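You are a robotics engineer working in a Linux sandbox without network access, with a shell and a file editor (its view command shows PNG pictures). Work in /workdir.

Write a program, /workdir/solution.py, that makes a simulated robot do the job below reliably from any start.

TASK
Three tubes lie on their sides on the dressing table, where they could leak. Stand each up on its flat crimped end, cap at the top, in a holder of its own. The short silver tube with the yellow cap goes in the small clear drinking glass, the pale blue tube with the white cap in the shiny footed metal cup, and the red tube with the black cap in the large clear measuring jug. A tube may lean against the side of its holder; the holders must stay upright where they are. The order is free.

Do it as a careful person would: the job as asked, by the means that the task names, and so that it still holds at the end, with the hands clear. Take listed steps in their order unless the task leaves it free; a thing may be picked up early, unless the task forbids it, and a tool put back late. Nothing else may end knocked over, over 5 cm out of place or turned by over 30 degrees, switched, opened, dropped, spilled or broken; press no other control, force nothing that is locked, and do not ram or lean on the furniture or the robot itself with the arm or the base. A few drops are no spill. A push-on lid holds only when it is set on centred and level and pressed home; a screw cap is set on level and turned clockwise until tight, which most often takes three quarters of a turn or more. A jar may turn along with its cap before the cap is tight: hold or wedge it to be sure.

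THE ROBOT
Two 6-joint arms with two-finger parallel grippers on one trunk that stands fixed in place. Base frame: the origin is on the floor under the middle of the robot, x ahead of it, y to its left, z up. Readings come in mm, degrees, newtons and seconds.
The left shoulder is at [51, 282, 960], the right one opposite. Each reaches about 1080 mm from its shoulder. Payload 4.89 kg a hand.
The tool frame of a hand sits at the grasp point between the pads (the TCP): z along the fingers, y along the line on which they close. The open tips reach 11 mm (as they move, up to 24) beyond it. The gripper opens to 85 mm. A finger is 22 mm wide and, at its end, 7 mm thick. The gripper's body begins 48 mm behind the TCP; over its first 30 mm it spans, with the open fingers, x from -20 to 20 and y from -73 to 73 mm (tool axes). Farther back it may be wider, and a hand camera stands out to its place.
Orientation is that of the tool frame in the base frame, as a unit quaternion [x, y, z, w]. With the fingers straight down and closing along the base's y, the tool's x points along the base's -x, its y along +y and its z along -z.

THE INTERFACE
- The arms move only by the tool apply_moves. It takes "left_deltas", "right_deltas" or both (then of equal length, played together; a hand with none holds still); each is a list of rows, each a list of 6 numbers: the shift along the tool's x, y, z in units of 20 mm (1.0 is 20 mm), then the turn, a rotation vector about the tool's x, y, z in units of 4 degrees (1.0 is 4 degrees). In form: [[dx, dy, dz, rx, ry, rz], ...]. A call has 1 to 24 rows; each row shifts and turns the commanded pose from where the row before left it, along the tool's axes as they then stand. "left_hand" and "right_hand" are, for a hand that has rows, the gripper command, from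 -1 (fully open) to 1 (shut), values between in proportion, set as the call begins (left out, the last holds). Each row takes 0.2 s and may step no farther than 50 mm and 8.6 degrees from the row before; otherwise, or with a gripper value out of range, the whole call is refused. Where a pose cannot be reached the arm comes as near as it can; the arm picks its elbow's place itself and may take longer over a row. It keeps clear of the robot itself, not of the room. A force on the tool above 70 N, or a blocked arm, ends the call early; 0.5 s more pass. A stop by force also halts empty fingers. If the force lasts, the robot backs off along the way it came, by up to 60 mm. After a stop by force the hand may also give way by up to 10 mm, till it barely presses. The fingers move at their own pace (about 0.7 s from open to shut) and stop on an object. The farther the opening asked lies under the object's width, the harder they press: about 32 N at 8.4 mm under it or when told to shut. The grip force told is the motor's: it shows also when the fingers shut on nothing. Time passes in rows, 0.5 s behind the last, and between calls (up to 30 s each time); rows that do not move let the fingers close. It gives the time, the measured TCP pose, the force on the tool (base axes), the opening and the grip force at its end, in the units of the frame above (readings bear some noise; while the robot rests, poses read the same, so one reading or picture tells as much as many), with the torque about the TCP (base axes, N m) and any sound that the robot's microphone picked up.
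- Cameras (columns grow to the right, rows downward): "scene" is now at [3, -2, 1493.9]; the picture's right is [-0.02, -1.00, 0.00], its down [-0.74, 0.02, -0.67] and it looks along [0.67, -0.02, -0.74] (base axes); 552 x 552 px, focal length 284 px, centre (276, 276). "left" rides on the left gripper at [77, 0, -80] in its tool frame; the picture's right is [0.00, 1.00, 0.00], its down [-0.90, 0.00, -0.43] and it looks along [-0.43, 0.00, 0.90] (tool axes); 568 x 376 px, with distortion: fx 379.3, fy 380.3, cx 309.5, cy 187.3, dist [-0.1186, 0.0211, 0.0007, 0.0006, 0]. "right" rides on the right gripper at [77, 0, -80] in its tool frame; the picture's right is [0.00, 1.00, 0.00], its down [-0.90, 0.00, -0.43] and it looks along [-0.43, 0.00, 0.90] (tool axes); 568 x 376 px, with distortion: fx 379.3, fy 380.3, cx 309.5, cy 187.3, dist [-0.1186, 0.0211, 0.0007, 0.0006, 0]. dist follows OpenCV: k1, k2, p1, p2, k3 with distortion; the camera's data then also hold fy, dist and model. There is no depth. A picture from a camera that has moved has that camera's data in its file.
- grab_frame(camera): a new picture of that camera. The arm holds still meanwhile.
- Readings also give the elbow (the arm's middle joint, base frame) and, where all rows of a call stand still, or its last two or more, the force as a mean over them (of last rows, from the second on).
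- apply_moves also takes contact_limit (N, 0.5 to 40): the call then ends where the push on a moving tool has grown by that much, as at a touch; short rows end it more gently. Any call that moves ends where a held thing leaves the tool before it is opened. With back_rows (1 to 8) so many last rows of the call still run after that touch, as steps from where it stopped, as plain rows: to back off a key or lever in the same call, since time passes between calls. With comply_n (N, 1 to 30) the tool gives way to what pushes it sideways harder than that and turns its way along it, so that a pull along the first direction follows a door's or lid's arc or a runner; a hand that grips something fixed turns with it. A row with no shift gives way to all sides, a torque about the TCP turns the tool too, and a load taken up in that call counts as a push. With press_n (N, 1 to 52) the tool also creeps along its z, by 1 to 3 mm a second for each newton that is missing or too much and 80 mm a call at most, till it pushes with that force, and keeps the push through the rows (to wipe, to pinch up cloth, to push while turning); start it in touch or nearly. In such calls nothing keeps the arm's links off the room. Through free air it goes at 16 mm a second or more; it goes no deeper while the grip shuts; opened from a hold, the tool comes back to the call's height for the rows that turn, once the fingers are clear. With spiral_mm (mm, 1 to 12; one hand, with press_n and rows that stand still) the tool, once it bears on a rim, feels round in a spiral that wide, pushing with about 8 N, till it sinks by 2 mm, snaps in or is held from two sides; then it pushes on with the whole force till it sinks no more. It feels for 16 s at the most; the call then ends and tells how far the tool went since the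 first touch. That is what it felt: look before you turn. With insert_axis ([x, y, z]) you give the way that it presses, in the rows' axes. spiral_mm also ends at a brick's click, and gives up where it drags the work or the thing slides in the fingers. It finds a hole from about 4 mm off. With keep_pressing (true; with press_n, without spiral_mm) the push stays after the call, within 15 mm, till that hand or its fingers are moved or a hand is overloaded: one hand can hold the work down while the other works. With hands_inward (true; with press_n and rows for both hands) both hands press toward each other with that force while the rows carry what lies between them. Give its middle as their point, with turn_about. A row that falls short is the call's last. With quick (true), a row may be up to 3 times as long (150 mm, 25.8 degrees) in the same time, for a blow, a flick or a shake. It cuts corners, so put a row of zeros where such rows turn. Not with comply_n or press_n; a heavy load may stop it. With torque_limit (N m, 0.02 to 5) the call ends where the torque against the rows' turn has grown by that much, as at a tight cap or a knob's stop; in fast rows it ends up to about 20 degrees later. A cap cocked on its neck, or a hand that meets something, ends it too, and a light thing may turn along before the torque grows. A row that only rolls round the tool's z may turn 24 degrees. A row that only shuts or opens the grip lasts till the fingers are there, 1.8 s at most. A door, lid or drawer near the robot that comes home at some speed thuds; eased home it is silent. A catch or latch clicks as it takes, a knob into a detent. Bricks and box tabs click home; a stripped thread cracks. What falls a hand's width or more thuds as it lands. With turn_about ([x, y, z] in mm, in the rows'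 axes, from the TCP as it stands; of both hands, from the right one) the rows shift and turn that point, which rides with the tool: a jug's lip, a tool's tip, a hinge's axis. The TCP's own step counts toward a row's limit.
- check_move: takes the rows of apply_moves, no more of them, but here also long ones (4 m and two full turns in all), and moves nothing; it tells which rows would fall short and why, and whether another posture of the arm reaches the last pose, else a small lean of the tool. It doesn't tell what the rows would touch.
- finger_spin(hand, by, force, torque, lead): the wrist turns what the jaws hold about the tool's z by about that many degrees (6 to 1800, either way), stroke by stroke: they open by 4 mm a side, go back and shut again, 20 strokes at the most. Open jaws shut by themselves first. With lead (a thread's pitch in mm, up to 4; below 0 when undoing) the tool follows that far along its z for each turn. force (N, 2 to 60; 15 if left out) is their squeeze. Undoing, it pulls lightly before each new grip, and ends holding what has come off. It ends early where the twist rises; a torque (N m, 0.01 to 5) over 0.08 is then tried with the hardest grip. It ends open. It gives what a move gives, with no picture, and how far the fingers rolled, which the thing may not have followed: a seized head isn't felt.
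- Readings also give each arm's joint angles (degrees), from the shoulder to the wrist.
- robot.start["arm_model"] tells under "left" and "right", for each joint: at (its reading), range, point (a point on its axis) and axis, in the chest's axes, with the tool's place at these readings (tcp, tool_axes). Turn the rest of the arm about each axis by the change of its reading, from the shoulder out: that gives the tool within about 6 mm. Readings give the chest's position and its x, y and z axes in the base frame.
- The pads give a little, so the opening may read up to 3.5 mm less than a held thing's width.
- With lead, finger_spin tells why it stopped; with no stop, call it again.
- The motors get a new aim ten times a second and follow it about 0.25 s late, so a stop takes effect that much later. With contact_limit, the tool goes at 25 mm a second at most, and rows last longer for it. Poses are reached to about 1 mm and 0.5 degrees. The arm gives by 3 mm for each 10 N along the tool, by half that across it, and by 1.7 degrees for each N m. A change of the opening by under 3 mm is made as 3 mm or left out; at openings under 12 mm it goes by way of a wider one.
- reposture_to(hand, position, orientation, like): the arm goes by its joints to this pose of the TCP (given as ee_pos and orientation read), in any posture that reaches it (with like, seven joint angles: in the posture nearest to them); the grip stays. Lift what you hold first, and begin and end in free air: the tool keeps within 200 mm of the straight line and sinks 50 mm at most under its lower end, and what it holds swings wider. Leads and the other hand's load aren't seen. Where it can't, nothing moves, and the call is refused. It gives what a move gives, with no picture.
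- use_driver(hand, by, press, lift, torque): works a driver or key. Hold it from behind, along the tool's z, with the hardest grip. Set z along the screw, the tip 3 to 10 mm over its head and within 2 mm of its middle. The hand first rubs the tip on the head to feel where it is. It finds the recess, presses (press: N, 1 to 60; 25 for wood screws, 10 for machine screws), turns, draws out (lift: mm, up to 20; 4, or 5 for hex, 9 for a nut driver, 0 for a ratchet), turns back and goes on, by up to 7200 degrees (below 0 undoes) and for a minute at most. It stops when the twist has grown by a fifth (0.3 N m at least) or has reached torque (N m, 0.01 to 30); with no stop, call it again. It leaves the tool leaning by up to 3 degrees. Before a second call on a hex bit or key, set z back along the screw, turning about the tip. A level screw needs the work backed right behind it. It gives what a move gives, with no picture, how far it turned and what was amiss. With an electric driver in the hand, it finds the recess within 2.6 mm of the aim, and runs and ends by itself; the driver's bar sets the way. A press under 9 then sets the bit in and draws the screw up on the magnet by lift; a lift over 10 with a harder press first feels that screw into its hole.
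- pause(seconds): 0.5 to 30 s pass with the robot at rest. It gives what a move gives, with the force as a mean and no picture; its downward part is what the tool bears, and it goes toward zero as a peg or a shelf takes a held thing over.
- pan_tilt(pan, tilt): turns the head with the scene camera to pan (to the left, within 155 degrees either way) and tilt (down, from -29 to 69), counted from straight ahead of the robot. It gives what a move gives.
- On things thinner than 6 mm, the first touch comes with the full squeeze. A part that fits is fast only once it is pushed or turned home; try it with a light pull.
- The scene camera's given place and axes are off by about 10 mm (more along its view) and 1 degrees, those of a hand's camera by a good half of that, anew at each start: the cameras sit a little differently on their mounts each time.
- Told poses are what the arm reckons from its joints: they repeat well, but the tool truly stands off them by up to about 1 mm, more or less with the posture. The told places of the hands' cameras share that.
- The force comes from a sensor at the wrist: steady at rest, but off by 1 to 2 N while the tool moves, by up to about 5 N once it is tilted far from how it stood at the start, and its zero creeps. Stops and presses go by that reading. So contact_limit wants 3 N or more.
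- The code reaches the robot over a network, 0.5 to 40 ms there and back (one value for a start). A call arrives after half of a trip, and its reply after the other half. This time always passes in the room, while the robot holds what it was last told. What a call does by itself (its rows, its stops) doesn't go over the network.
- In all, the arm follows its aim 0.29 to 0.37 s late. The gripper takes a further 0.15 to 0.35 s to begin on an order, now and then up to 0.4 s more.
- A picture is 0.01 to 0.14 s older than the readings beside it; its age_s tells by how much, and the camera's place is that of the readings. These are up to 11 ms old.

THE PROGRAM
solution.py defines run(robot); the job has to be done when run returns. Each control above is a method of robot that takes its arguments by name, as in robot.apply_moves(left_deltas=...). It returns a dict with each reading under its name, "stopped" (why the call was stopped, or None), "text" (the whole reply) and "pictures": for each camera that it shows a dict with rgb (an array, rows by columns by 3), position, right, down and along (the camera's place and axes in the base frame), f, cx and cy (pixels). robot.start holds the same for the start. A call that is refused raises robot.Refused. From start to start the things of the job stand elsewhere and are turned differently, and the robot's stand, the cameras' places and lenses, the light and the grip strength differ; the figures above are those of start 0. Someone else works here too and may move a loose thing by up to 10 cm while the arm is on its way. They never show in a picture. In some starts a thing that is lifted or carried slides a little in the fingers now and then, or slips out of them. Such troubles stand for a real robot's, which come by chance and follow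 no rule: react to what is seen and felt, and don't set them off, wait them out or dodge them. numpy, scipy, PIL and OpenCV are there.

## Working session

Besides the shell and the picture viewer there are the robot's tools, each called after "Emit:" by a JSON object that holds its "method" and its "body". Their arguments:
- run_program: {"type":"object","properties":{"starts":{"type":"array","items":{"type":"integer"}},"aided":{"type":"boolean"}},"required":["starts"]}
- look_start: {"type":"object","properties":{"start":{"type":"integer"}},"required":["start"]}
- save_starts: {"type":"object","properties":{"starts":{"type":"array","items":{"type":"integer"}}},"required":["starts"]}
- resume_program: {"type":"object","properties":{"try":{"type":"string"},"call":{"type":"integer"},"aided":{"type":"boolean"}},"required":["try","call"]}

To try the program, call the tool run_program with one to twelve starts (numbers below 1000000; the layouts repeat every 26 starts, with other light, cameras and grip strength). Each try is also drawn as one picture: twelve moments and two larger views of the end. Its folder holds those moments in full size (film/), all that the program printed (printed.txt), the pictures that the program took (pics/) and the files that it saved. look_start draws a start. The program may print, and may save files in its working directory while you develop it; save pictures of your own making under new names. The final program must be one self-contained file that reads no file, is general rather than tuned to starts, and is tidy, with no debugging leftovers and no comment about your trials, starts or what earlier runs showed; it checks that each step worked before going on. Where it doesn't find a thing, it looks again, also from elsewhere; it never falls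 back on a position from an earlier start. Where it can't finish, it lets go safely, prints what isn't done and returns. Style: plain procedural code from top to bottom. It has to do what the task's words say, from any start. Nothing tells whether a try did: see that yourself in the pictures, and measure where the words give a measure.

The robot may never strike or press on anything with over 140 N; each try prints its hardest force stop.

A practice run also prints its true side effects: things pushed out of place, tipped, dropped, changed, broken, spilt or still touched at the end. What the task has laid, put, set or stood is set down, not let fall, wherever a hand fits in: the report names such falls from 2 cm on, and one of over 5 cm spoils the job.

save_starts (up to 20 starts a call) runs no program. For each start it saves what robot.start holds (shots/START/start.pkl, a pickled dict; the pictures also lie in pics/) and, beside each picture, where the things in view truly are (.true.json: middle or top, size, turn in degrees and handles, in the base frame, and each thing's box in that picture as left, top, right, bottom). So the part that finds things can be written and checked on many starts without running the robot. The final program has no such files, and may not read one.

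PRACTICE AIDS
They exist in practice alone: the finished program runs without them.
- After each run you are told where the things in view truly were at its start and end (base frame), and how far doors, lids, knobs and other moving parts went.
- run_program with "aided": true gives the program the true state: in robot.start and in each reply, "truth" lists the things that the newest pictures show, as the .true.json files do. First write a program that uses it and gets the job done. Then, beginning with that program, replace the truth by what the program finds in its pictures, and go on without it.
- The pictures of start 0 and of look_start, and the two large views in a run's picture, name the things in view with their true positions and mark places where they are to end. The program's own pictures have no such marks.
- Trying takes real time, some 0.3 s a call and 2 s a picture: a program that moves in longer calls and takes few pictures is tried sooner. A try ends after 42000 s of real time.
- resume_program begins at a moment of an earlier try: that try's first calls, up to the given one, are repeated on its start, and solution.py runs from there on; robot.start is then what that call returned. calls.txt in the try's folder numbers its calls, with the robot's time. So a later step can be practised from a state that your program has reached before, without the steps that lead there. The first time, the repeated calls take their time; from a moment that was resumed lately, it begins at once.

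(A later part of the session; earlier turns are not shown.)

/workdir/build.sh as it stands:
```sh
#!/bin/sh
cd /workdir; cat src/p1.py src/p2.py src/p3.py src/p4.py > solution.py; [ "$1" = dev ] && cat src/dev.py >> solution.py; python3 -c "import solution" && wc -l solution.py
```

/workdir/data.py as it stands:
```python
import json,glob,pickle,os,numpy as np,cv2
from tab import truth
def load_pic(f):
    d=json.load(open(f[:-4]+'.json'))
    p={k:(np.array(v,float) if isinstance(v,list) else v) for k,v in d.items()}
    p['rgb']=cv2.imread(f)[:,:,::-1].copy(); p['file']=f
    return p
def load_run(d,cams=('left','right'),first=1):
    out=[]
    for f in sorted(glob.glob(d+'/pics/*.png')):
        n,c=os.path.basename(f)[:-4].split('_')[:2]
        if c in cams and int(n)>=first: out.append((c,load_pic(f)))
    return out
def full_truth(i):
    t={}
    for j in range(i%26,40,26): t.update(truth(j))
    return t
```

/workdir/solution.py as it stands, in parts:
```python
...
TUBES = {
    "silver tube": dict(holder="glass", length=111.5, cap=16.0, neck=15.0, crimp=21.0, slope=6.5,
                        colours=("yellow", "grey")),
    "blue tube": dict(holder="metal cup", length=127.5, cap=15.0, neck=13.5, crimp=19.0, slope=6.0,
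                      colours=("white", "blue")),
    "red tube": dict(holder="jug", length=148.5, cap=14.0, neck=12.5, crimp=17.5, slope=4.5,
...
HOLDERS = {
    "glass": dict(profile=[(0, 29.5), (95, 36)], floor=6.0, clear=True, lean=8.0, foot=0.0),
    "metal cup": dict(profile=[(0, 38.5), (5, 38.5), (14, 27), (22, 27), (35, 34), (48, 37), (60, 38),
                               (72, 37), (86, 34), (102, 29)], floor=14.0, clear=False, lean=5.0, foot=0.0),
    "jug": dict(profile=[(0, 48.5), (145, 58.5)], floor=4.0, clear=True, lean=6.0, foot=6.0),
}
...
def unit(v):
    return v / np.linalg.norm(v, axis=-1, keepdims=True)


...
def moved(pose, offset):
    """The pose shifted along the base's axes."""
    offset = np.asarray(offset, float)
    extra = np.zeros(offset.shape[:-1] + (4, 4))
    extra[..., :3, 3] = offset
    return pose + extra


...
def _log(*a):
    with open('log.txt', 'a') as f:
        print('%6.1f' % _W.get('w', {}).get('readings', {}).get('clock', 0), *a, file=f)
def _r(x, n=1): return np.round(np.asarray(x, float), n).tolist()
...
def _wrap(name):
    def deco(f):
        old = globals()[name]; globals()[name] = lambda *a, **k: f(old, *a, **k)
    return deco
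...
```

Emit:
{"method": "run_program", "body": {"starts": [126,110,129,114,122,105,107,108,111,121,106,118]}}

```text
start 126: the program ran to its end; ended at 552 s after 266 calls; force stops 0; side effects: none; picture: runs/017_start126/film.png
truly, at the start (base frame, mm): foot cream tube middle [832.0, 196.0, 830.0], turned 142.0 degrees; rinse cup top [761.0, -21.0, 826.0], turned -120.0 degrees; hand cream tube middle [1015.0, 208.0, 829.0], turned 93.0 degrees; tumbler top [944.0, 370.0, 834.0], turned -172.0 degrees; hair gloss tube middle [774.0, -94.0, 829.0], turned -60.0 degrees; jug top [719.0, -258.0, 824.0], turned -116.0 degrees; measuring jug middle [713.0, -271.0, 892.0], turned -116.0 degrees; foot cream cap middle [865.0, 239.0, 837.0], turned 142.0 degrees; rinsing glass middle [761.0, -21.0, 868.0], turned -120.0 degrees; sponge middle [940.0, -210.0, 836.0]; makeup brush middle [930.0, -370.0, 836.0], turned 90.0 degrees; toothbrush tumbler middle [944.0, 370.0, 871.0], turned -172.0 degrees; foundation cap middle [1000.0, -305.0, 897.0], turned -70.0 degrees; electric toothbrush middle [1000.0, -120.0, 935.0], turned 0.0 degrees
truly, at the end (base frame, mm): foot cream tube middle [772.0, -15.0, 882.0], turned 112.0 degrees; rinse cup top [761.0, -19.0, 826.0], turned -118.0 degrees; hand cream tube middle [957.0, 374.0, 899.0], turned 113.0 degrees; tumbler top [944.0, 370.0, 834.0], turned -172.0 degrees; hair gloss tube middle [719.0, -284.0, 898.0], turned 179.0 degrees; jug top [719.0, -258.0, 824.0], turned -116.0 degrees; hair gloss cap middle [718.0, -301.0, 970.0], turned 179.0 degrees
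truly, parts that move: towel warmer door turns from 0 (shut) to 80 (open) degrees: -0 at the start, -0 to -0 on the way, -0 at the end; towel warmer switch turns from -10 (shut) to 10 (open) degrees: -10 at the start, -10 to -10 on the way, -10 at the end; top left table drawer slides from 0 (shut) to 380 (open) mm: 0 at the start, 0 to 0 on the way, 0 at the end; cleaner start button slides from 0 (shut) to 3 (open) mm: -0 at the start, -0 to -0 on the way, -0 at the end; ultrasonic cleaner lid turns from 0 (shut) to 100 (open) degrees: -0 at the start, -0 to -0 on the way, -0 at the end; top right table drawer slides from 0 (shut) to 380 (open) mm: 0 at the start, 0 to 0 on the way, 0 at the end
Looking again: the red tube slipped out of the fingers.

start 110: the program ran to its end; ended at 635 s after 309 calls; force stops 0; side effects: none; picture: runs/017_start110/film.png
truly, at the start (base frame, mm): foot cream tube middle [850.0, 141.0, 830.0], turned -78.0 degrees; rinse cup top [932.0, 25.0, 826.0], turned -6.0 degrees; hand cream tube middle [1074.0, 140.0, 829.0], turned -94.0 degrees; tumbler top [922.0, 242.0, 834.0], turned -114.0 degrees; hair gloss tube middle [809.0, -121.0, 829.0], turned 153.0 degrees; jug top [783.0, -453.0, 824.0], turned 17.0 degrees; measuring jug middle [797.0, -449.0, 892.0], turned 17.0 degrees; toothbrush tumbler middle [922.0, 242.0, 871.0], turned -114.0 degrees; foot cream cap middle [903.0, 153.0, 837.0], turned -78.0 degrees; hair gloss cap middle [842.0, -55.0, 834.0], turned 153.0 degrees
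truly, at the end (base frame, mm): foot cream tube middle [943.0, 24.0, 882.0], turned -107.0 degrees; rinse cup top [932.0, 25.0, 826.0], turned -7.0 degrees; hand cream tube middle [934.0, 245.0, 898.0], turned -73.0 degrees; tumbler top [922.0, 242.0, 834.0], turned -114.0 degrees; hair gloss tube middle [798.0, -436.0, 898.0], turned 140.0 degrees; jug top [783.0, -453.0, 824.0], turned 17.0 degrees; light switch middle [461.0, -812.0, 1174.0], turned to 6.0 degrees (shut -6.0, open 6.0)
truly, parts that move: cleaner start button slides from 0 (shut) to 3 (open) mm: -0 at the start, -0 to -0 on the way, -0 at the end; top right table drawer slides from 0 (shut) to 380 (open) mm: 0 at the start, 0 to 0 on the way, 0 at the end; towel warmer switch turns from -10 (shut) to 10 (open) degrees: -10 at the start, -10 to -10 on the way, -10 at the end; top left table drawer slides from 0 (shut) to 380 (open) mm: 0 at the start, 0 to 0 on the way, 0 at the end; towel warmer door turns from 0 (shut) to 80 (open) degrees: -0 at the start, -0 to -0 on the way, -0 at the end; ultrasonic cleaner lid turns from 0 (shut) to 100 (open) degrees: -0 at the start, -0 to -0 on the way, -0 at the end; light switch turns from -6 (shut) to 6 (open) degrees: 6 at the start, 6 to 6 on the way, 6 at the end
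Looking again: the fingers didn't close on the blue tube as they should.

start 129: the program ran to its end; ended at 469 s after 228 calls; force stops 0; side effects: none; picture: runs/017_start129/film.png
truly, at the start (base frame, mm): foot cream tube middle [802.0, 48.0, 830.0], turned -88.0 degrees; rinse cup top [798.0, -69.0, 826.0], turned 87.0 degrees; hand cream tube middle [844.0, 283.0, 829.0], turned -65.0 degrees; tumbler top [753.0, 481.0, 834.0], turned 133.0 degrees; hair gloss tube middle [692.0, -202.0, 829.0], turned -99.0 degrees; hair gloss cap middle [765.0, -214.0, 834.0], turned -99.0 degrees; measuring jug middle [789.0, -425.0, 892.0], turned 9.0 degrees; rinsing glass middle [798.0, -69.0, 868.0], turned 87.0 degrees
truly, at the end (base frame, mm): foot cream tube middle [811.0, -67.0, 883.0], turned -80.0 degrees; rinse cup top [798.0, -69.0, 826.0], turned 87.0 degrees; hand cream tube middle [765.0, 485.0, 899.0], turned -69.0 degrees; tumbler top [753.0, 481.0, 834.0], turned 133.0 degrees; hair gloss tube middle [794.0, -444.0, 898.0], turned -133.0 degrees; jug top [775.0, -427.0, 824.0], turned 9.0 degrees; hand cream cap middle [773.0, 487.0, 961.0], turned -69.0 degrees
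truly, parts that move: towel warmer door turns from 0 (shut) to 80 (open) degrees: -0 at the start, -0 to -0 on the way, -0 at the end; towel warmer switch turns from -10 (shut) to 10 (open) degrees: -10 at the start, -10 to -10 on the way, -10 at the end; cleaner start button slides from 0 (shut) to 3 (open) mm: -0 at the start, -0 to -0 on the way, -0 at the end; top right table drawer slides from 0 (shut) to 380 (open) mm: 0 at the start, 0 to 0 on the way, 0 at the end; hair dryer switch slides from 0 (shut) to 12 (open) mm: -0 at the start, -0 to -0 on the way, -0 at the end; top left table drawer slides from 0 (shut) to 380 (open) mm: 0 at the start, 0 to 0 on the way, 0 at the end; ultrasonic cleaner lid turns from 0 (shut) to 100 (open) degrees: -0 at the start, -0 to -0 on the way, -0 at the end

start 114: the program ran to its end; ended at 552 s after 267 calls; force stops 0; side effects: none; picture: runs/017_start114/film.png
truly, at the start (base frame, mm): foot cream tube middle [923.0, 213.0, 830.0], turned -169.0 degrees; rinse cup top [853.0, 23.0, 826.0], turned -48.0 degrees; hand cream tube middle [846.0, 281.0, 829.0], turned -39.0 degrees; tumbler top [964.0, 287.0, 834.0], turned -173.0 degrees; hair gloss tube middle [863.0, -207.0, 829.0], turned -177.0 degrees; jug top [789.0, -359.0, 824.0], turned 30.0 degrees; measuring jug middle [802.0, -352.0, 892.0], turned 30.0 degrees; rinsing glass middle [853.0, 23.0, 868.0], turned -48.0 degrees; hand cream cap middle [885.0, 330.0, 836.0], turned -39.0 degrees; hair gloss cap middle [868.0, -281.0, 835.0], turned -177.0 degrees
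truly, at the end (base frame, mm): foot cream tube middle [852.0, 11.0, 883.0], turned -2.0 degrees; rinse cup top [853.0, 23.0, 826.0], turned -48.0 degrees; hand cream tube middle [975.0, 295.0, 899.0], turned -63.0 degrees; tumbler top [964.0, 287.0, 834.0], turned -173.0 degrees; hair gloss tube middle [815.0, -363.0, 898.0], turned -99.0 degrees; jug top [789.0, -359.0, 824.0], turned 30.0 degrees; light switch middle [411.0, -812.0, 1174.0], turned to 6.0 degrees (shut -6.0, open 6.0)
truly, parts that move: towel warmer door turns from 0 (shut) to 80 (open) degrees: -0 at the start, -0 to -0 on the way, -0 at the end; cleaner start button slides from 0 (shut) to 3 (open) mm: -0 at the start, -0 to -0 on the way, -0 at the end; top right table drawer slides from 0 (shut) to 380 (open) mm: 0 at the start, 0 to 0 on the way, 0 at the end; hair dryer switch slides from 0 (shut) to 12 (open) mm: -0 at the start, -0 to -0 on the way, -0 at the end; towel warmer switch turns from -10 (shut) to 10 (open) degrees: -10 at the start, -10 to -10 on the way, -10 at the end; top left table drawer slides from 0 (shut) to 380 (open) mm: 0 at the start, 0 to 0 on the way, 0 at the end; ultrasonic cleaner lid turns from 0 (shut) to 100 (open) degrees: -0 at the start, -0 to -0 on the way, -0 at the end; light switch turns from -6 (shut) to 6 (open) degrees: 6 at the start, 6 to 6 on the way, 6 at the end

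start 122: the program ran to its end; ended at 534 s after 267 calls; force stops 0; side effects: none; picture: runs/017_start122/film.png
truly, at the start (base frame, mm): foot cream tube middle [967.0, 173.0, 830.0], turned 107.0 degrees; rinse cup top [737.0, 15.0, 826.0], turned 25.0 degrees; hand cream tube middle [730.0, 264.0, 829.0], turned 161.0 degrees; tumbler top [794.0, 405.0, 834.0], turned -84.0 degrees; hair gloss tube middle [817.0, -178.0, 829.0], turned -121.0 degrees; jug top [767.0, -334.0, 824.0], turned -131.0 degrees; rinsing glass middle [737.0, 15.0, 868.0], turned 25.0 degrees; hand cream cap middle [709.0, 205.0, 836.0], turned 161.0 degrees; measuring jug middle [757.0, -345.0, 892.0], turned -131.0 degrees; toothbrush tumbler middle [794.0, 405.0, 871.0], turned -84.0 degrees; hair gloss cap middle [880.0, -216.0, 834.0], turned -121.0 degrees
truly, at the end (base frame, mm): foot cream tube middle [745.0, 22.0, 882.0], turned 125.0 degrees; rinse cup top [737.0, 15.0, 826.0], turned 25.0 degrees; hand cream tube middle [804.0, 400.0, 898.0], turned -112.0 degrees; tumbler top [794.0, 405.0, 834.0], turned -84.0 degrees; hair gloss tube middle [776.0, -309.0, 898.0], turned -19.0 degrees; jug top [767.0, -334.0, 824.0], turned -131.0 degrees; hair gloss cap middle [784.0, -291.0, 969.0], turned -19.0 degrees
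truly, parts that move: towel warmer door turns from 0 (shut) to 80 (open) degrees: -0 at the start, -0 to -0 on the way, -0 at the end; top left table drawer slides from 0 (shut) to 380 (open) mm: 0 at the start, 0 to 0 on the way, 0 at the end; towel warmer switch turns from -10 (shut) to 10 (open) degrees: -10 at the start, -10 to -10 on the way, -10 at the end; hair dryer switch slides from 0 (shut) to 12 (open) mm: -0 at the start, -0 to -0 on the way, -0 at the end; top right table drawer slides from 0 (shut) to 380 (open) mm: 0 at the start, 0 to 0 on the way, 0 at the end; cleaner start button slides from 0 (shut) to 3 (open) mm: -0 at the start, -0 to -0 on the way, -0 at the end; ultrasonic cleaner lid turns from 0 (shut) to 100 (open) degrees: -0 at the start, -0 to -0 on the way, -0 at the end; middle left table drawer slides from 0 (shut) to 380 (open) mm: -0 at the start, -0 to -0 on the way, -0 at the end
Looking again: the silver tube slipped out of the fingers.

start 105: the program ran to its end; ended at 589 s after 295 calls; force stops 0; side effects: none; picture: runs/017_start105/film.png
truly, at the start (base frame, mm): foot cream tube middle [777.0, 206.0, 830.0], turned 22.0 degrees; rinse cup top [828.0, -145.0, 826.0], turned -4.0 degrees; hand cream tube middle [707.0, 361.0, 829.0], turned 44.0 degrees; tumbler top [653.0, 205.0, 834.0], turned 82.0 degrees; hair gloss tube middle [704.0, 91.0, 829.0], turned -169.0 degrees; jug top [714.0, -356.0, 824.0], turned 41.0 degrees; hand cream cap middle [664.0, 406.0, 836.0], turned 44.0 degrees; measuring jug middle [725.0, -346.0, 892.0], turned 41.0 degrees; foot cream cap middle [755.0, 256.0, 837.0], turned 22.0 degrees; toothbrush tumbler middle [653.0, 205.0, 871.0], turned 82.0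 degrees; rinsing glass middle [828.0, -145.0, 868.0], turned -4.0 degrees; hair gloss cap middle [689.0, 164.0, 835.0], turned -169.0 degrees; top left table drawer middle [810.0, 460.0, 692.0], slid to 0.0 (shut 0.0, open 380.0); vitamin capsule middle [970.0, 465.0, 828.0], turned -14.0 degrees; capsule dish middle [970.0, 480.0, 829.0], turned 0.0 degrees; vitamin capsule middle [970.0, 495.0, 828.0], turned 14.0 degrees
truly, at the end (base frame, mm): foot cream tube middle [838.0, -150.0, 882.0], turned -123.0 degrees; rinse cup top [828.0, -145.0, 826.0], turned -4.0 degrees; hand cream tube middle [664.0, 209.0, 898.0], turned -81.0 degrees; tumbler top [654.0, 206.0, 834.0], turned 82.0 degrees; hair gloss tube middle [712.0, -379.0, 897.0], turned -8.0 degrees; jug top [714.0, -356.0, 824.0], turned 41.0 degrees; hair gloss cap middle [709.0, -399.0, 968.0], turned -8.0 degrees; hand cream cap middle [676.0, 211.0, 960.0], turned -81.0 degrees; measuring jug middle [725.0, -346.0, 892.0], turned 41.0 degrees
truly, parts that move: top left table drawer slides from 0 (shut) to 380 (open) mm: 0 at the start, 0 to 0 on the way, 0 at the end; towel warmer door turns from 0 (shut) to 80 (open) degrees: -0 at the start, -0 to -0 on the way, -0 at the end; middle left table drawer slides from 0 (shut) to 380 (open) mm: -0 at the start, -0 to -0 on the way, -0 at the end; towel warmer switch turns from -10 (shut) to 10 (open) degrees: -10 at the start, -10 to -10 on the way, -10 at the end; cleaner start button slides from 0 (shut) to 3 (open) mm: -0 at the start, -0 to -0 on the way, -0 at the end; ultrasonic cleaner lid turns from 0 (shut) to 100 (open) degrees: -0 at the start, -0 to -0 on the way, -0 at the end; top right table drawer slides from 0 (shut) to 380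 (open) mm: 0 at the start, 0 to 0 on the way, 0 at the end
Looking again: the blue tube slipped out of the fingers.
Looking again: the blue tube slipped out of the fingers.
Looking again: the red tube slipped out of the fingers.

start 107: the program ran to its end; ended at 397 s after 194 calls; force stops 0; side effects: none; picture: runs/017_start107/film.png
truly, at the start (base frame, mm): foot cream tube middle [816.0, 289.0, 830.0], turned -98.0 degrees; rinse cup top [855.0, -35.0, 826.0], turned -35.0 degrees; hand cream tube middle [784.0, 464.0, 829.0], turned -7.0 degrees; tumbler top [907.0, 532.0, 834.0], turned 35.0 degrees; hair gloss tube middle [720.0, -35.0, 829.0], turned 3.0 degrees; jug top [777.0, -295.0, 824.0], turned -31.0 degrees; hair gloss cap middle [723.0, -108.0, 835.0], turned 3.0 degrees; measuring jug middle [790.0, -302.0, 892.0], turned -31.0 degrees; night light middle [582.0, 829.0, 1218.0], turned -90.0 degrees; rinsing glass middle [855.0, -35.0, 868.0], turned -35.0 degrees; hand cream cap middle [792.0, 526.0, 836.0], turned -7.0 degrees; foot cream cap middle [762.0, 295.0, 837.0], turned -98.0 degrees
truly, at the end (base frame, mm): foot cream tube middle [866.0, -32.0, 882.0], turned 106.0 degrees; rinse cup top [855.0, -35.0, 826.0], turned -35.0 degrees; hand cream tube middle [913.0, 543.0, 899.0], turned -21.0 degrees; tumbler top [907.0, 532.0, 834.0], turned 35.0 degrees; hair gloss tube middle [799.0, -289.0, 898.0], turned 102.0 degrees; jug top [777.0, -295.0, 824.0], turned -31.0 degrees; night light middle [582.0, 829.0, 1218.0], turned -90.0 degrees
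truly, parts that move: towel warmer door turns from 0 (shut) to 80 (open) degrees: -0 at the start, -0 to -0 on the way, -0 at the end; top left table drawer slides from 0 (shut) to 380 (open) mm: 0 at the start, 0 to 0 on the way, 0 at the end; towel warmer switch turns from -10 (shut) to 10 (open) degrees: -10 at the start, -10 to -10 on the way, -10 at the end; cleaner start button slides from 0 (shut) to 3 (open) mm: -0 at the start, -0 to -0 on the way, -0 at the end; top right table drawer slides from 0 (shut) to 380 (open) mm: 0 at the start, 0 to 0 on the way, 0 at the end; middle left table drawer slides from 0 (shut) to 380 (open) mm: -0 at the start, -0 to -0 on the way, -0 at the end

start 108: the program ran to its end; ended at 458 s after 228 calls; force stops 0; side effects: none; picture: runs/017_start108/film.png
truly, at the start (base frame, mm): foot cream tube middle [864.0, 235.0, 830.0], turned -25.0 degrees; rinse cup top [793.0, 21.0, 826.0], turned -19.0 degrees; hand cream tube middle [820.0, 320.0, 829.0], turned 108.0 degrees; tumbler top [983.0, 306.0, 834.0], turned 30.0 degrees; hair gloss tube middle [864.0, -90.0, 829.0], turned 33.0 degrees; jug top [795.0, -440.0, 824.0], turned 97.0 degrees; rinsing glass middle [793.0, 21.0, 868.0], turned -19.0 degrees; hair gloss cap middle [824.0, -28.0, 834.0], turned 33.0 degrees; measuring jug middle [793.0, -425.0, 892.0], turned 97.0 degrees
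truly, at the end (base frame, mm): foot cream tube middle [790.0, 8.0, 882.0], turned -2.0 degrees; rinse cup top [793.0, 21.0, 826.0], turned -19.0 degrees; hand cream tube middle [992.0, 295.0, 899.0], turned 36.0 degrees; tumbler top [983.0, 306.0, 834.0], turned 30.0 degrees; hair gloss tube middle [804.0, -465.0, 898.0], turned -152.0 degrees; jug top [795.0, -440.0, 824.0], turned 97.0 degrees
truly, parts that move: cleaner start button slides from 0 (shut) to 3 (open) mm: -0 at the start, -0 to -0 on the way, -0 at the end; towel warmer switch turns from -10 (shut) to 10 (open) degrees: -10 at the start, -10 to -10 on the way, -10 at the end; top left table drawer slides from 0 (shut) to 380 (open) mm: 0 at the start, 0 to 0 on the way, 0 at the end; towel warmer door turns from 0 (shut) to 80 (open) degrees: -0 at the start, -0 to -0 on the way, -0 at the end; ultrasonic cleaner lid turns from 0 (shut) to 100 (open) degrees: -0 at the start, -0 to -0 on the way, -0 at the end; top right table drawer slides from 0 (shut) to 380 (open) mm: 0 at the start, 0 to 0 on the way, 0 at the end

start 111: the program ran to its end; ended at 542 s after 269 calls; force stops 0; side effects: none; picture: runs/017_start111/film.png
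truly, at the start (base frame, mm): foot cream tube middle [929.0, 192.0, 832.0], turned 89.0 degrees; rinse cup top [712.0, 20.0, 826.0], turned 45.0 degrees; hand cream tube middle [896.0, 282.0, 829.0], turned 105.0 degrees; tumbler top [743.0, 564.0, 834.0], turned 25.0 degrees; hair gloss tube middle [885.0, -59.0, 829.0], turned 85.0 degrees; jug top [754.0, -341.0, 824.0], turned -37.0 degrees; toothbrush tumbler middle [743.0, 564.0, 871.0], turned 25.0 degrees; measuring jug middle [766.0, -350.0, 892.0], turned -37.0 degrees; rinsing glass middle [712.0, 20.0, 868.0], turned 45.0 degrees; hand cream cap middle [836.0, 266.0, 836.0], turned 105.0 degrees
truly, at the end (base frame, mm): foot cream tube middle [712.0, 7.0, 883.0], turned -6.0 degrees; rinse cup top [712.0, 20.0, 826.0], turned 45.0 degrees; hand cream tube middle [756.0, 566.0, 899.0], turned -82.0 degrees; tumbler top [743.0, 564.0, 834.0], turned 25.0 degrees; hair gloss tube middle [778.0, -334.0, 898.0], turned 111.0 degrees; jug top [754.0, -341.0, 824.0], turned -37.0 degrees; hand cream cap middle [764.0, 567.0, 961.0], turned -82.0 degrees; hair gloss cap middle [794.0, -326.0, 970.0], turned 111.0 degrees
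truly, parts that move: towel warmer door turns from 0 (shut) to 80 (open) degrees: -0 at the start, -0 to -0 on the way, -0 at the end; towel warmer switch turns from -10 (shut) to 10 (open) degrees: -10 at the start, -10 to -10 on the way, -10 at the end; top left table drawer slides from 0 (shut) to 380 (open) mm: 0 at the start, 0 to 0 on the way, 0 at the end; cleaner start button slides from 0 (shut) to 3 (open) mm: -0 at the start, -0 to -0 on the way, -0 at the end; top right table drawer slides from 0 (shut) to 380 (open) mm: 0 at the start, 0 to 0 on the way, 0 at the end; ultrasonic cleaner lid turns from 0 (shut) to 100 (open) degrees: -0 at the start, -0 to -0 on the way, -0 at the end
Looking again: the silver tube slipped out of the fingers.

start 121: the program ran to its end; ended at 576 s after 271 calls; force stops 0; side effects: none; picture: runs/017_start121/film.png
truly, at the start (base frame, mm): foot cream tube middle [927.0, 114.0, 830.0], turned 105.0 degrees; rinse cup top [880.0, -236.0, 826.0], turned 97.0 degrees; hand cream tube middle [930.0, 291.0, 829.0], turned 70.0 degrees; tumbler top [802.0, 95.0, 834.0], turned -58.0 degrees; hair gloss tube middle [857.0, -12.0, 829.0], turned 142.0 degrees; jug top [821.0, -535.0, 824.0], turned -52.0 degrees; toothbrush tumbler middle [802.0, 95.0, 871.0], turned -58.0 degrees; rinsing glass middle [880.0, -236.0, 868.0], turned 97.0 degrees; foot cream cap middle [874.0, 100.0, 837.0], turned 105.0 degrees
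truly, at the end (base frame, mm): foot cream tube middle [885.0, -225.0, 882.0], turned -17.0 degrees; rinse cup top [880.0, -236.0, 826.0], turned 97.0 degrees; hand cream tube middle [800.0, 83.0, 898.0], turned -1.0 degrees; tumbler top [802.0, 95.0, 834.0], turned -58.0 degrees; hair gloss tube middle [845.0, -535.0, 898.0], turned 88.0 degrees
truly, parts that move: towel warmer switch turns from -10 (shut) to 10 (open) degrees: -10 at the start, -10 to -10 on the way, -10 at the end; towel warmer door turns from 0 (shut) to 80 (open) degrees: -0 at the start, -0 to -0 on the way, -0 at the end; top left table drawer slides from 0 (shut) to 380 (open) mm: 0 at the start, 0 to 0 on the way, 0 at the end; cleaner start button slides from 0 (shut) to 3 (open) mm: -0 at the start, -0 to -0 on the way, -0 at the end; top right table drawer slides from 0 (shut) to 380 (open) mm: 0 at the start, 0 to 0 on the way, 0 at the end

start 106: the program ran to its end; ended at 477 s after 236 calls; force stops 0; side effects: none; picture: runs/017_start106/film.png
truly, at the start (base frame, mm): foot cream tube middle [685.0, 154.0, 830.0], turned 64.0 degrees; rinse cup top [778.0, -172.0, 826.0], turned -105.0 degrees; hand cream tube middle [900.0, 312.0, 829.0], turned 156.0 degrees; tumbler top [763.0, 319.0, 834.0], turned 172.0 degrees; hair gloss tube middle [794.0, -240.0, 829.0], turned -59.0 degrees; jug top [750.0, -542.0, 824.0], turned -178.0 degrees; foot cream cap middle [636.0, 177.0, 837.0], turned 64.0 degrees; toothbrush tumbler middle [763.0, 319.0, 871.0], turned 172.0 degrees; rinsing glass middle [778.0, -172.0, 868.0], turned -105.0 degrees; measuring jug middle [735.0, -543.0, 892.0], turned -178.0 degrees; hand cream cap middle [927.0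, 368.0, 836.0], turned 156.0 degrees; gold bangle middle [960.0, 65.0, 824.0], turned 0.0 degrees; hair gloss cap middle [857.0, -203.0, 835.0], turned -59.0 degrees; silver bangle middle [930.0, -5.0, 824.0], turned 0.0 degrees; vitamin capsule middle [970.0, 415.0, 828.0], turned -14.0 degrees; towel warmer switch middle [1055.0, 228.0, 891.0], turned to -10.0 degrees (shut -10.0, open 10.0)
truly, at the end (base frame, mm): foot cream tube middle [788.0, -176.0, 882.0], turned -111.0 degrees; rinse cup top [778.0, -172.0, 826.0], turned -105.0 degrees; hand cream tube middle [765.0, 331.0, 898.0], turned -180.0 degrees; tumbler top [763.0, 319.0, 834.0], turned 172.0 degrees; hair gloss tube middle [779.0, -535.0, 898.0], turned -70.0 degrees; jug top [750.0, -542.0, 824.0], turned -178.0 degrees; hand cream cap middle [764.0, 341.0, 961.0], turned -180.0 degrees
truly, parts that move: towel warmer switch turns from -10 (shut) to 10 (open) degrees: -10 at the start, -10 to -10 on the way, -10 at the end; towel warmer door turns from 0 (shut) to 80 (open) degrees: -0 at the start, -0 to -0 on the way, -0 at the end; cleaner start button slides from 0 (shut) to 3 (open) mm: -0 at the start, -0 to -0 on the way, -0 at the end; top left table drawer slides from 0 (shut) to 380 (open) mm: 0 at the start, 0 to 0 on the way, 0 at the end; ultrasonic cleaner lid turns from 0 (shut) to 100 (open) degrees: -0 at the start, -0 to -0 on the way, -0 at the end; top right table drawer slides from 0 (shut) to 380 (open) mm: 0 at the start, 0 to 0 on the way, 0 at the end

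start 118: the program ran to its end; ended at 628 s after 307 calls; force stops 0; side effects: none; picture: runs/017_start118/film.png
truly, at the start (base frame, mm): foot cream tube middle [892.0, 93.0, 830.0], turned 90.0 degrees; rinse cup top [781.0, 99.0, 826.0], turned -28.0 degrees; hand cream tube middle [829.0, 175.0, 829.0], turned 105.0 degrees; tumbler top [748.0, 445.0, 834.0], turned 51.0 degrees; hair gloss tube middle [743.0, -16.0, 829.0], turned 30.0 degrees; jug top [795.0, -381.0, 824.0], turned -11.0 degrees; hand cream cap middle [769.0, 158.0, 836.0], turned 105.0 degrees; rinsing glass middle [781.0, 99.0, 868.0], turned -28.0 degrees; hair gloss cap middle [707.0, 48.0, 834.0], turned 30.0 degrees; toothbrush tumbler middle [748.0, 445.0, 871.0], turned 51.0 degrees; measuring jug middle [809.0, -384.0, 892.0], turned -11.0 degrees
truly, at the end (base frame, mm): foot cream tube middle [785.0, 111.0, 883.0], turned -24.0 degrees; rinse cup top [781.0, 99.0, 826.0], turned -28.0 degrees; hand cream tube middle [759.0, 443.0, 898.0], turned 85.0 degrees; tumbler top [748.0, 445.0, 834.0], turned 51.0 degrees; hair gloss tube middle [813.0, -368.0, 897.0], turned -51.0 degrees; jug top [795.0, -381.0, 824.0], turned -11.0 degrees; hand cream cap middle [771.0, 443.0, 960.0], turned 85.0 degrees
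truly, parts that move: top left table drawer slides from 0 (shut) to 380 (open) mm: 0 at the start, 0 to 0 on the way, 0 at the end; towel warmer switch turns from -10 (shut) to 10 (open) degrees: -10 at the start, -10 to -10 on the way, -10 at the end; towel warmer door turns from 0 (shut) to 80 (open) degrees: -0 at the start, -0 to -0 on the way, -0 at the end; cleaner start button slides from 0 (shut) to 3 (open) mm: -0 at the start, -0 to -0 on the way, -0 at the end; top right table drawer slides from 0 (shut) to 380 (open) mm: 0 at the start, 0 to 0 on the way, 0 at the end; ultrasonic cleaner lid turns from 0 (shut) to 100 (open) degrees: -0 at the start, -0 to -0 on the way, -0 at the end
Looking again: the red tube slipped out of the fingers.
Looking again: the blue tube slipped out of the fingers.
```

```bash
cd /workdir && for s in 110 105 118 126; do echo "== $s"; grep -E "PLAN|PRINT|DROP|STOP|squeeze|lower" runs/017_start$s/log.txt | cut -c1-200; done; grep -h "MISSING" runs/017_start*/log.txt | cut -c1-220
```

```text
== 110
  21.6 PLAN ('red tube', 'right', [3.0, 0.0, 6.0, 0.0], 68, '[838.0, -100.0, 834.7] h120 t86')
  59.4 squeeze right 28.0 28.1 33.3 True
  77.9 lower -0.8
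 113.0 PLAN ('red tube', 'right', [3.0, 0.0, -42.0, 0.0], 7, None)
 145.6 squeeze right 28.0 28.1 32.6 True
 178.2 lower 0.7
 210.8 PLAN ('silver tube', 'right', [3.0, 0.0, 39.0, 0.0], 92, '[796.0, 138.0, 836.7] h90 t84')
 244.2 squeeze right 32.0 31.6 32.9 True
 263.7 lower -0.5
 299.8 PLAN ('silver tube', 'left', [3.0, 0.0, -42.0, -10.0], 23, None)
 328.1 squeeze left 32.0 32.1 32.9 True
 354.1 lower 2.1
 389.1 PLAN ('blue tube', 'left', [90.0, 0.0, 30.0, 0.0], 155, '[798.0, 58.0, 835.7] h60 t84')
 423.5 squeeze left 35.3 22.7 6.0 False
 426.3 PRINT Looking again: the fingers didn't close on the blue tube as they should.
 461.5 PLAN ('blue tube', 'left', [62.0, 0.0, 39.0, -10.0], 162, '[836.0, 98.0, 835.7] h60 t84')
 492.0 squeeze left 32.6 29.2 16.3 True
 509.9 lower 4.5
 545.6 PLAN ('blue tube', 'left', [3.0, 0.0, -18.0, 0.0], 18, None)
 576.3 squeeze left 30.0 29.7 33.5 True
 601.8 lower 1.3
 635.3 PLAN None
 635.3 PRINT The silver tube stands in the glass.
 635.3 PRINT The blue tube stands in the metal cup.
 635.3 PRINT The red tube stands in the jug.
== 105
  21.8 PLAN ('blue tube', 'left', [3.0, 0.0, -30.0, 0.0], 9, None)
  54.3 squeeze left 30.0 29.9 31.3 True
  56.3 DROP stopped in row 8 (left hand): the held thing left the tool; the commanded pose is now the measured one [([659.0, 408.7, 907.6], 19.2, 0.0)] 
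  56.3 PRINT Looking again: the blue tube slipped out of the fingers.
  87.8 PLAN ('blue tube', 'left', [3.0, 0.0, -24.0, 0.0], 10, None)
 117.9 squeeze left 30.0 29.6 31.2 True
 120.8 DROP stopped in row 11 (left hand): the held thing left the tool; the commanded pose is now the measured one [([675.4, 412.4, 924.3], 18.9, 0.0)] 
 120.8 PRINT Looking again: the blue tube slipped out of the fingers.
 151.3 PLAN ('blue tube', 'left', [3.0, 0.0, -18.0, 0.0], 18, None)
 181.8 squeeze left 30.0 29.6 30.8 True
 212.8 lower -0.6
 245.7 PLAN ('silver tube', 'left', [3.0, 0.0, -42.0, 0.0], 22, None)
 274.4 squeeze left 32.0 31.6 31.4 True
 303.2 lower -2.1
 338.5 PLAN ('red tube', 'left', [35.0, 0.0, 18.0, 0.0], 99, '[778.0, 110.0, 834.7] h-120 t86')
 369.8 squeeze left 27.3 24.8 16.3 True
 396.3 lower -13.1
 429.8 PLAN ('red tube', 'right', [3.0, 0.0, -42.0, 0.0], 8, None)
 458.4 squeeze right 28.0 27.5 31.4 True
 463.0 DROP stopped in row 6 (right hand): the held thing left the tool; the commanded pose is now the measured one [([759.4, 54.6, 989.6], 19.2, 0.0)] [-0.0001, 1.0, -0.0001], [0.0, 0.0001, 1.0]] hea
 463.0 PRINT Looking again: the red tube slipped out of the fingers.
 492.9 PLAN ('red tube', 'right', [3.0, -8.0, -36.0, 0.0], 67, None)
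 525.5 squeeze right 28.0 28.1 31.5 True
 556.2 lower -2.1
 588.7 PLAN None
 588.7 PRINT The silver tube stands in the glass.
 588.7 PRINT The blue tube stands in the metal cup.
 588.7 PRINT The red tube stands in the jug.
== 118
  21.1 PLAN ('red tube', 'right', [3.0, 8.0, -42.0, -10.0], 60, None)
  60.1 squeeze right 28.0 28.8 30.0 True
  62.9 DROP stopped in row 11 (right hand): the held thing left the tool; the commanded pose is now the measured one [([695.2, 58.4, 927.6], 19.6, 0.1)] 0, -0.0001], [0.0, 1.0, 0.0], [0.0001, 0.0, 1.0
  62.9 PRINT Looking again: the red tube slipped out of the fingers.
  94.6 PLAN ('blue tube', 'left', [90.0, 0.0, -6.0, 0.0], 114, '[878.0, 262.0, 835.7] h-150 t84')
 133.1 squeeze left 35.3 30.0 26.2 True
 135.4 DROP stopped in row 10 (left hand): the held thing left the tool; the commanded pose is now the measured one [([852.6, 182.1, 919.6], 24.0, 0.0)] xes: [[1.0, 0.0, 0.0], [0.0, 1.0, 0.0], [0.0, 0
 135.4 PRINT Looking again: the blue tube slipped out of the fingers.
 167.4 PLAN ('blue tube', 'left', [3.0, 0.0, -42.0, 0.0], 8, None)
 198.8 squeeze left 30.0 29.6 30.4 True
 231.1 lower 1.6
 263.0 PLAN ('red tube', 'right', [62.0, 0.0, 18.0, 0.0], 114, '[798.0, -96.0, 834.7] h120 t86')
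 297.9 squeeze right 29.3 26.4 17.0 True
 315.1 lower 0.8
 348.4 PLAN ('red tube', 'right', [3.0, 0.0, -42.0, 0.0], 8, None)
 378.2 squeeze right 28.0 28.0 30.0 True
 411.5 lower 0.7
 443.7 PLAN ('silver tube', 'left', [48.0, 0.0, -6.0, 0.0], 127, '[838.0, 222.0, 836.7] h150 t84')
 475.1 squeeze left 35.4 31.6 17.6 True
 502.3 lower 5.2
 536.6 PLAN ('silver tube', 'left', [3.0, 0.0, -48.0, 0.0], 18, None)
 566.3 squeeze left 32.0 31.6 29.9 True
 594.8 lower 1.2
 627.9 PLAN None
 627.9 PRINT The silver tube stands in the glass.
 627.9 PRINT The blue tube stands in the metal cup.
 627.9 PRINT The red tube stands in the jug.
== 126
  21.9 PLAN ('silver tube', 'left', [3.0, 0.0, -24.0, -10.0], 60, None)
  61.5 squeeze left 32.0 31.6 35.8 True
  87.8 lower 0.1
 122.1 PLAN ('blue tube', 'left', [62.0, 0.0, 30.0, 0.0], 106, '[738.0, 230.0, 835.7] h60 t84')
 157.7 squeeze left 32.6 29.2 23.2 True
 177.5 lower 1.6
 211.1 PLAN ('blue tube', 'left', [3.0, 0.0, -42.0, 0.0], 0, None)
 239.9 squeeze left 30.0 29.9 35.7 True
 267.4 lower 0.6
 300.6 PLAN ('red tube', 'right', [3.0, -16.0, -6.0, 18.0], 144, '[698.0, 110.0, 834.7] h180 t86')
 332.7 squeeze right 28.0 27.9 35.6 True
 334.3 DROP stopped in row 6 (right hand): the held thing left the tool; the commanded pose is now the measured one [([839.2, -65.0, 896.4], 17.3, 0.2)] 
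 334.3 PRINT Looking again: the red tube slipped out of the fingers.
 366.7 PLAN ('red tube', 'right', [3.0, 0.0, -6.0, 18.0], 140, '[698.0, 230.0, 834.7] h-90 t86')
 398.7 squeeze right 28.0 27.9 36.2 True
 418.1 lower 4.3
 454.9 PLAN ('red tube', 'right', [3.0, 0.0, -42.0, 0.0], 7, None)
 485.6 squeeze right 28.0 27.9 36.1 True
 519.4 lower -1.7
 552.2 PLAN None
 552.2 PRINT The silver tube stands in the glass.
 552.2 PRINT The blue tube stands in the metal cup.
 552.2 PRINT The red tube stands in the jug.
```

View /workdir/runs/017_start110/film.png

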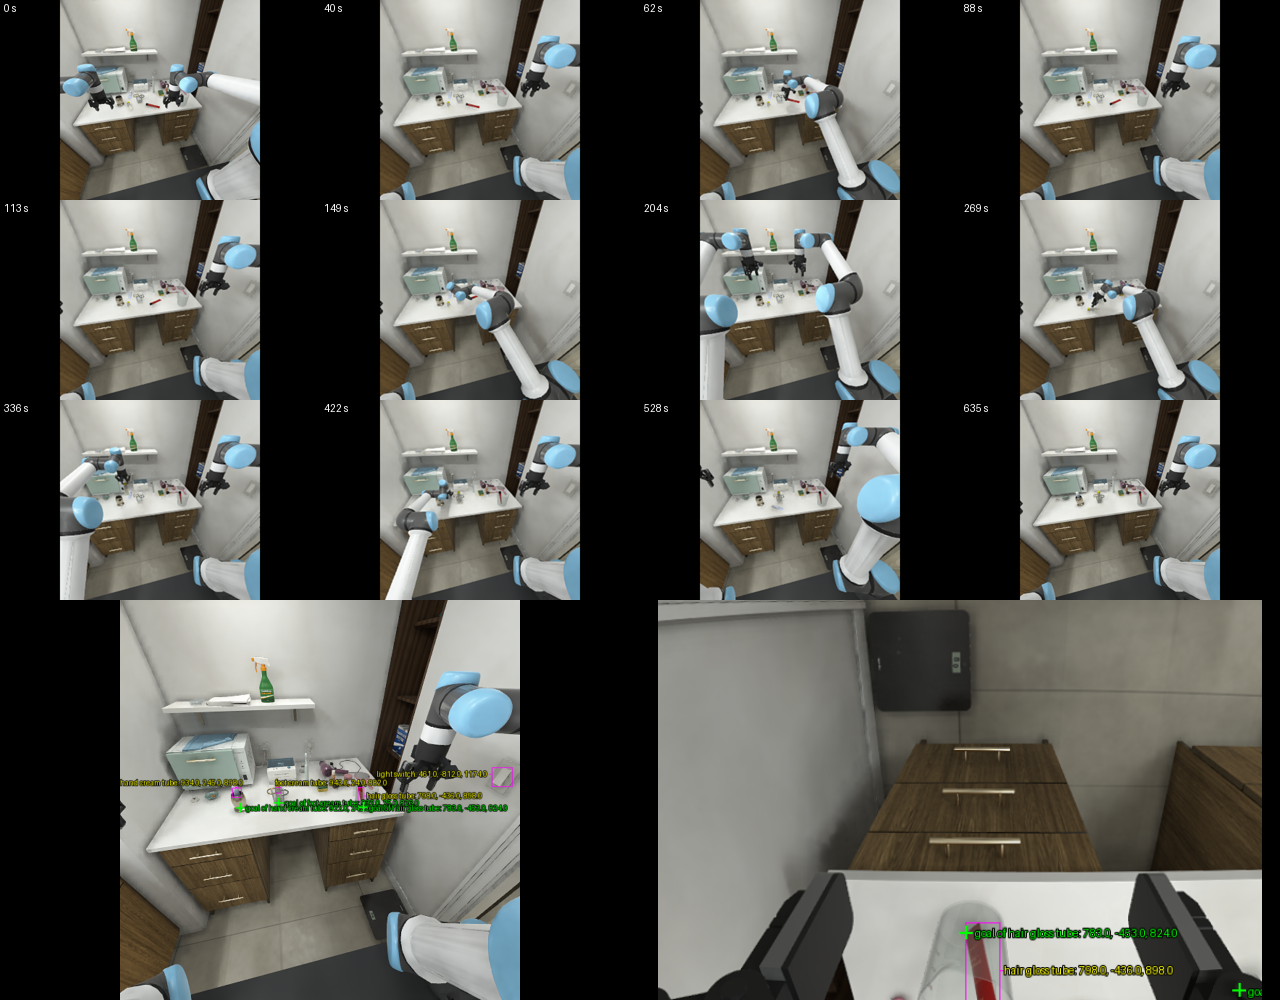

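```bash
cd /workdir && grep -h "PRINT Look" runs/01[2-7]_start*/log.txt | sed 's/.*PRINT //; s/\(silver\|blue\|red\) tube/T/' | sort | uniq -c; cat mv.py | head -30; python3 mv.py runs/017_start* 2>&1 | tail -20 | cut -c1-200
```

```text
      4 Looking again: the T is no longer where it was.
     28 Looking again: the T slipped out of the fingers.
      3 Looking again: the fingers didn't close on the T as they should.
     12 Looking again: the jug is no longer where it was.
      3 Looking again: the jug isn't round the tube.
      1 Looking again: there is no room to lay the T down.
import re,sys,glob,numpy as np
from data import full_truth
TN={'sil':('foot cream tube',56),'blu':('hand cream tube',63),'red':('hair gloss tube',74),'gla':('rinse cup',0),'met':('tumbler',0),'jug':('jug',0)}
for d in sys.argv[1:]:
    i=int(d.split('start')[1]); T=full_truth(i%26); last={}; plan=''; out=[]
    for k,(n,L) in TN.items():
        if n in T: last[k]=np.array(T[n][0][:2] if not isinstance(T[n],dict) else (T[n].get('centre') or T[n].get('top'))[:2],float)
    for l in open(d+'/log.txt'):
        if 'PLAN' in l: plan=l.split("'")[1][:3] if "'" in l else ''
        if re.match(r' *[0-9.]+     ',l):
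            for m in re.finditer(r'(\w+) \[([^\]]*)\] h(-?\d+) t(\d+)',l):
                p=np.array(eval(m[2]))[:2]; h=np.radians(float(m[3])); p=p-TN[m[1]][1]*np.sin(np.radians(float(m[4])))*np.array([np.cos(h),np.sin(h)])
                if m[1] in last and np.linalg.norm(p-last[m[1]])>9 and m[1]!=plan: out.append('%s@%s:%s'%(m[1],l.split()[0],(p-last[m[1]]).round().astype(int)))
                last[m[1]]=p
    if out: print(d[5:],' '.join(out))
017_start107 sil@222.6:[11  8] sil@305.0:[-11  -9] sil@396.8:[12  7]
```

```bash
cd /workdir && grep -l "tube is no longer" runs/01[2-7]_start*/log.txt; for f in $(grep -l "tube is no longer" runs/01[2-7]_start*/log.txt); do echo == $f; grep -B4 -A2 "tube is no longer" $f | grep -v stock | cut -c1-230 | head -12; done
```

```text
runs/012_start2/log.txt
runs/014_start6/log.txt
== runs/012_start2/log.txt
 293.9     gla [778.0, -170.4, 820.0] h0 t0 | met [763.8, 321.0, 820.0] h0 t0 | jug [751.9, -542.0, 820.0] h-172 t0 | sil [797.6, -180.9, 937.8] h-27 t11 | blu [766.6, 341.7, 962.8] h68 t10 | red [856.5, -201.8, 836.9] h31 t85
 293.9 PLAN ('red tube', 'right', [90.0, 16.0, 20.0, 0.0], 148, '[700.0, 22.0, 834.7] h150 t86')
 310.8 confirm o16 red tube e0.96 c0.73 d[-0.0, -1.5, -2.4, -0.1, -0.0, 0.0]
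 315.0 confirm o17 red tube e0.97 c0.47 d[0.0, 0.1, -0.6, 0.1, -0.0, 0.0]
 315.0 PRINT Looking again: the red tube is no longer where it was.
 345.9     gla [777.4, -169.9, 820.0] h0 t0 | met [762.5, 321.9, 820.0] h0 t0 | jug [752.8, -541.5, 820.0] h-172 t0 | sil [797.2, -180.4, 937.0] h-27 t11 | blu [766.5, 343.0, 959.3] h69 t11 | red [856.2, -201.3, 835.5] h31 t85
== runs/014_start6/log.txt
 273.9     gla [932.0, 22.5, 820.0] h0 t0 | met [922.5, 240.4, 820.0] h0 t0 | jug [782.0, -454.5, 820.0] h12 t0 | sil [903.4, 151.7, 839.0] h13 t84 | blu [1135.5, 132.7, 838.5] h-5 t83 | red [809.6, -421.2, 969.8] h50 t16
 273.9 PLAN ('silver tube', 'left', [3.0, 0.0, 33.0, 0.0], 98, '[798.0, 100.0, 836.7] h-90 t84')
 292.6 confirm o12 silver tube e0.84 c0.61 d[0.0, 1.0, -1.0, -0.0, -0.0, 0.0]
 297.0 confirm o13 silver tube e0.91 c0.00 d[0.0, 0.0, -1.0, -0.0, 0.0, -0.0]
 297.0 PRINT Looking again: the silver tube is no longer where it was.
 329.3     gla [932.4, 23.7, 820.0] h0 t0 | met [922.6, 240.8, 820.0] h0 t0 | jug [781.5, -455.4, 820.0] h12 t0 | sil [903.3, 152.1, 838.8] h13 t84 | blu [1135.2, 132.8, 838.2] h-5 t84 | red [809.5, -421.9, 969.1] h50 t16
--
 501.6     gla [930.4, 23.5, 820.0] h0 t0 | met [923.5, 239.7, 820.0] h0 t0 | jug [783.7, -455.2, 820.0] h12 t0 | sil [950.4, 23.5, 941.3] h6 t8 | blu [1134.2, 130.2, 840.7] h-6 t85 | red [810.2, -421.1, 971.9] h51 t16
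 501.6 PLAN ('blue tube', 'left', [90.0, 0.0, 33.0, 0.0], 117, '[798.0, 58.0, 835.7] h60 t84')
 522.9 confirm o23 blue tube e0.69 c0.40 d[0.0, 4.0, -3.0, -1.0, 0.0, -0.0]
 527.1 confirm o24 blue tube e0.65 c0.15 d[0.0, -1.0, -1.0, 1.0, 0.0, 0.0]
 527.1 PRINT Looking again: the blue tube is no longer where it was.
```

```bash
cd /workdir && cat > src/fake.py <<'EOF'


# ---- practice only: make the program believe a thing stands elsewhere
_F = dict(n=0, s=0)
def _off(world, lo, hi):
    r = _F.setdefault('r', np.random.default_rng(int(abs(sum(world['robot'].start['left_ee_pos'])) * 10 + world['robot'].start['pictures']['scene']['rgb'].sum() % 1000)))
    a = r.uniform(0, 2 * np.pi); return r.uniform(lo, hi) * np.array([np.cos(a), np.sin(a), 0])
@_wrap('best_plan')
def _(old, world, names):
    _F['n'] += 1
    if _F['n'] in (1, 3):
        for n in names:
            o = _off(world, 10, 70)
            if _F['n'] == 3: o = unit(world['things'][n][:3, 2] * (1, 1, 0)) * o[0]
            world['things'][n] = moved(world['things'][n], o); _log('FAKE', n, _r(o))
    return old(world, names)
@_wrap('stand')
def _(old, world):
    _F['s'] += 1
    if _F['s'] == 1:
        n = TUBES[world['held']['name']]['holder']; o = _off(world, 12, 100)
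        world['things'][n] = moved(world['things'][n], o); _log('FAKE', n, _r(o))
    return old(world)
@_wrap('confirm')
def _(old, world, name, view):
    old(world, name, view)
    if name in HOLDERS and _F['s'] in (3, 5):
        o = _off(world, 20, 100); world['things'][name] = moved(world['things'][name], o); _log('FAKE late', name, _r(o))
EOF
./build.sh dev && cat src/fake.py >> solution.py && python3 -c "import solution"
```

```text
1251 solution.py
```

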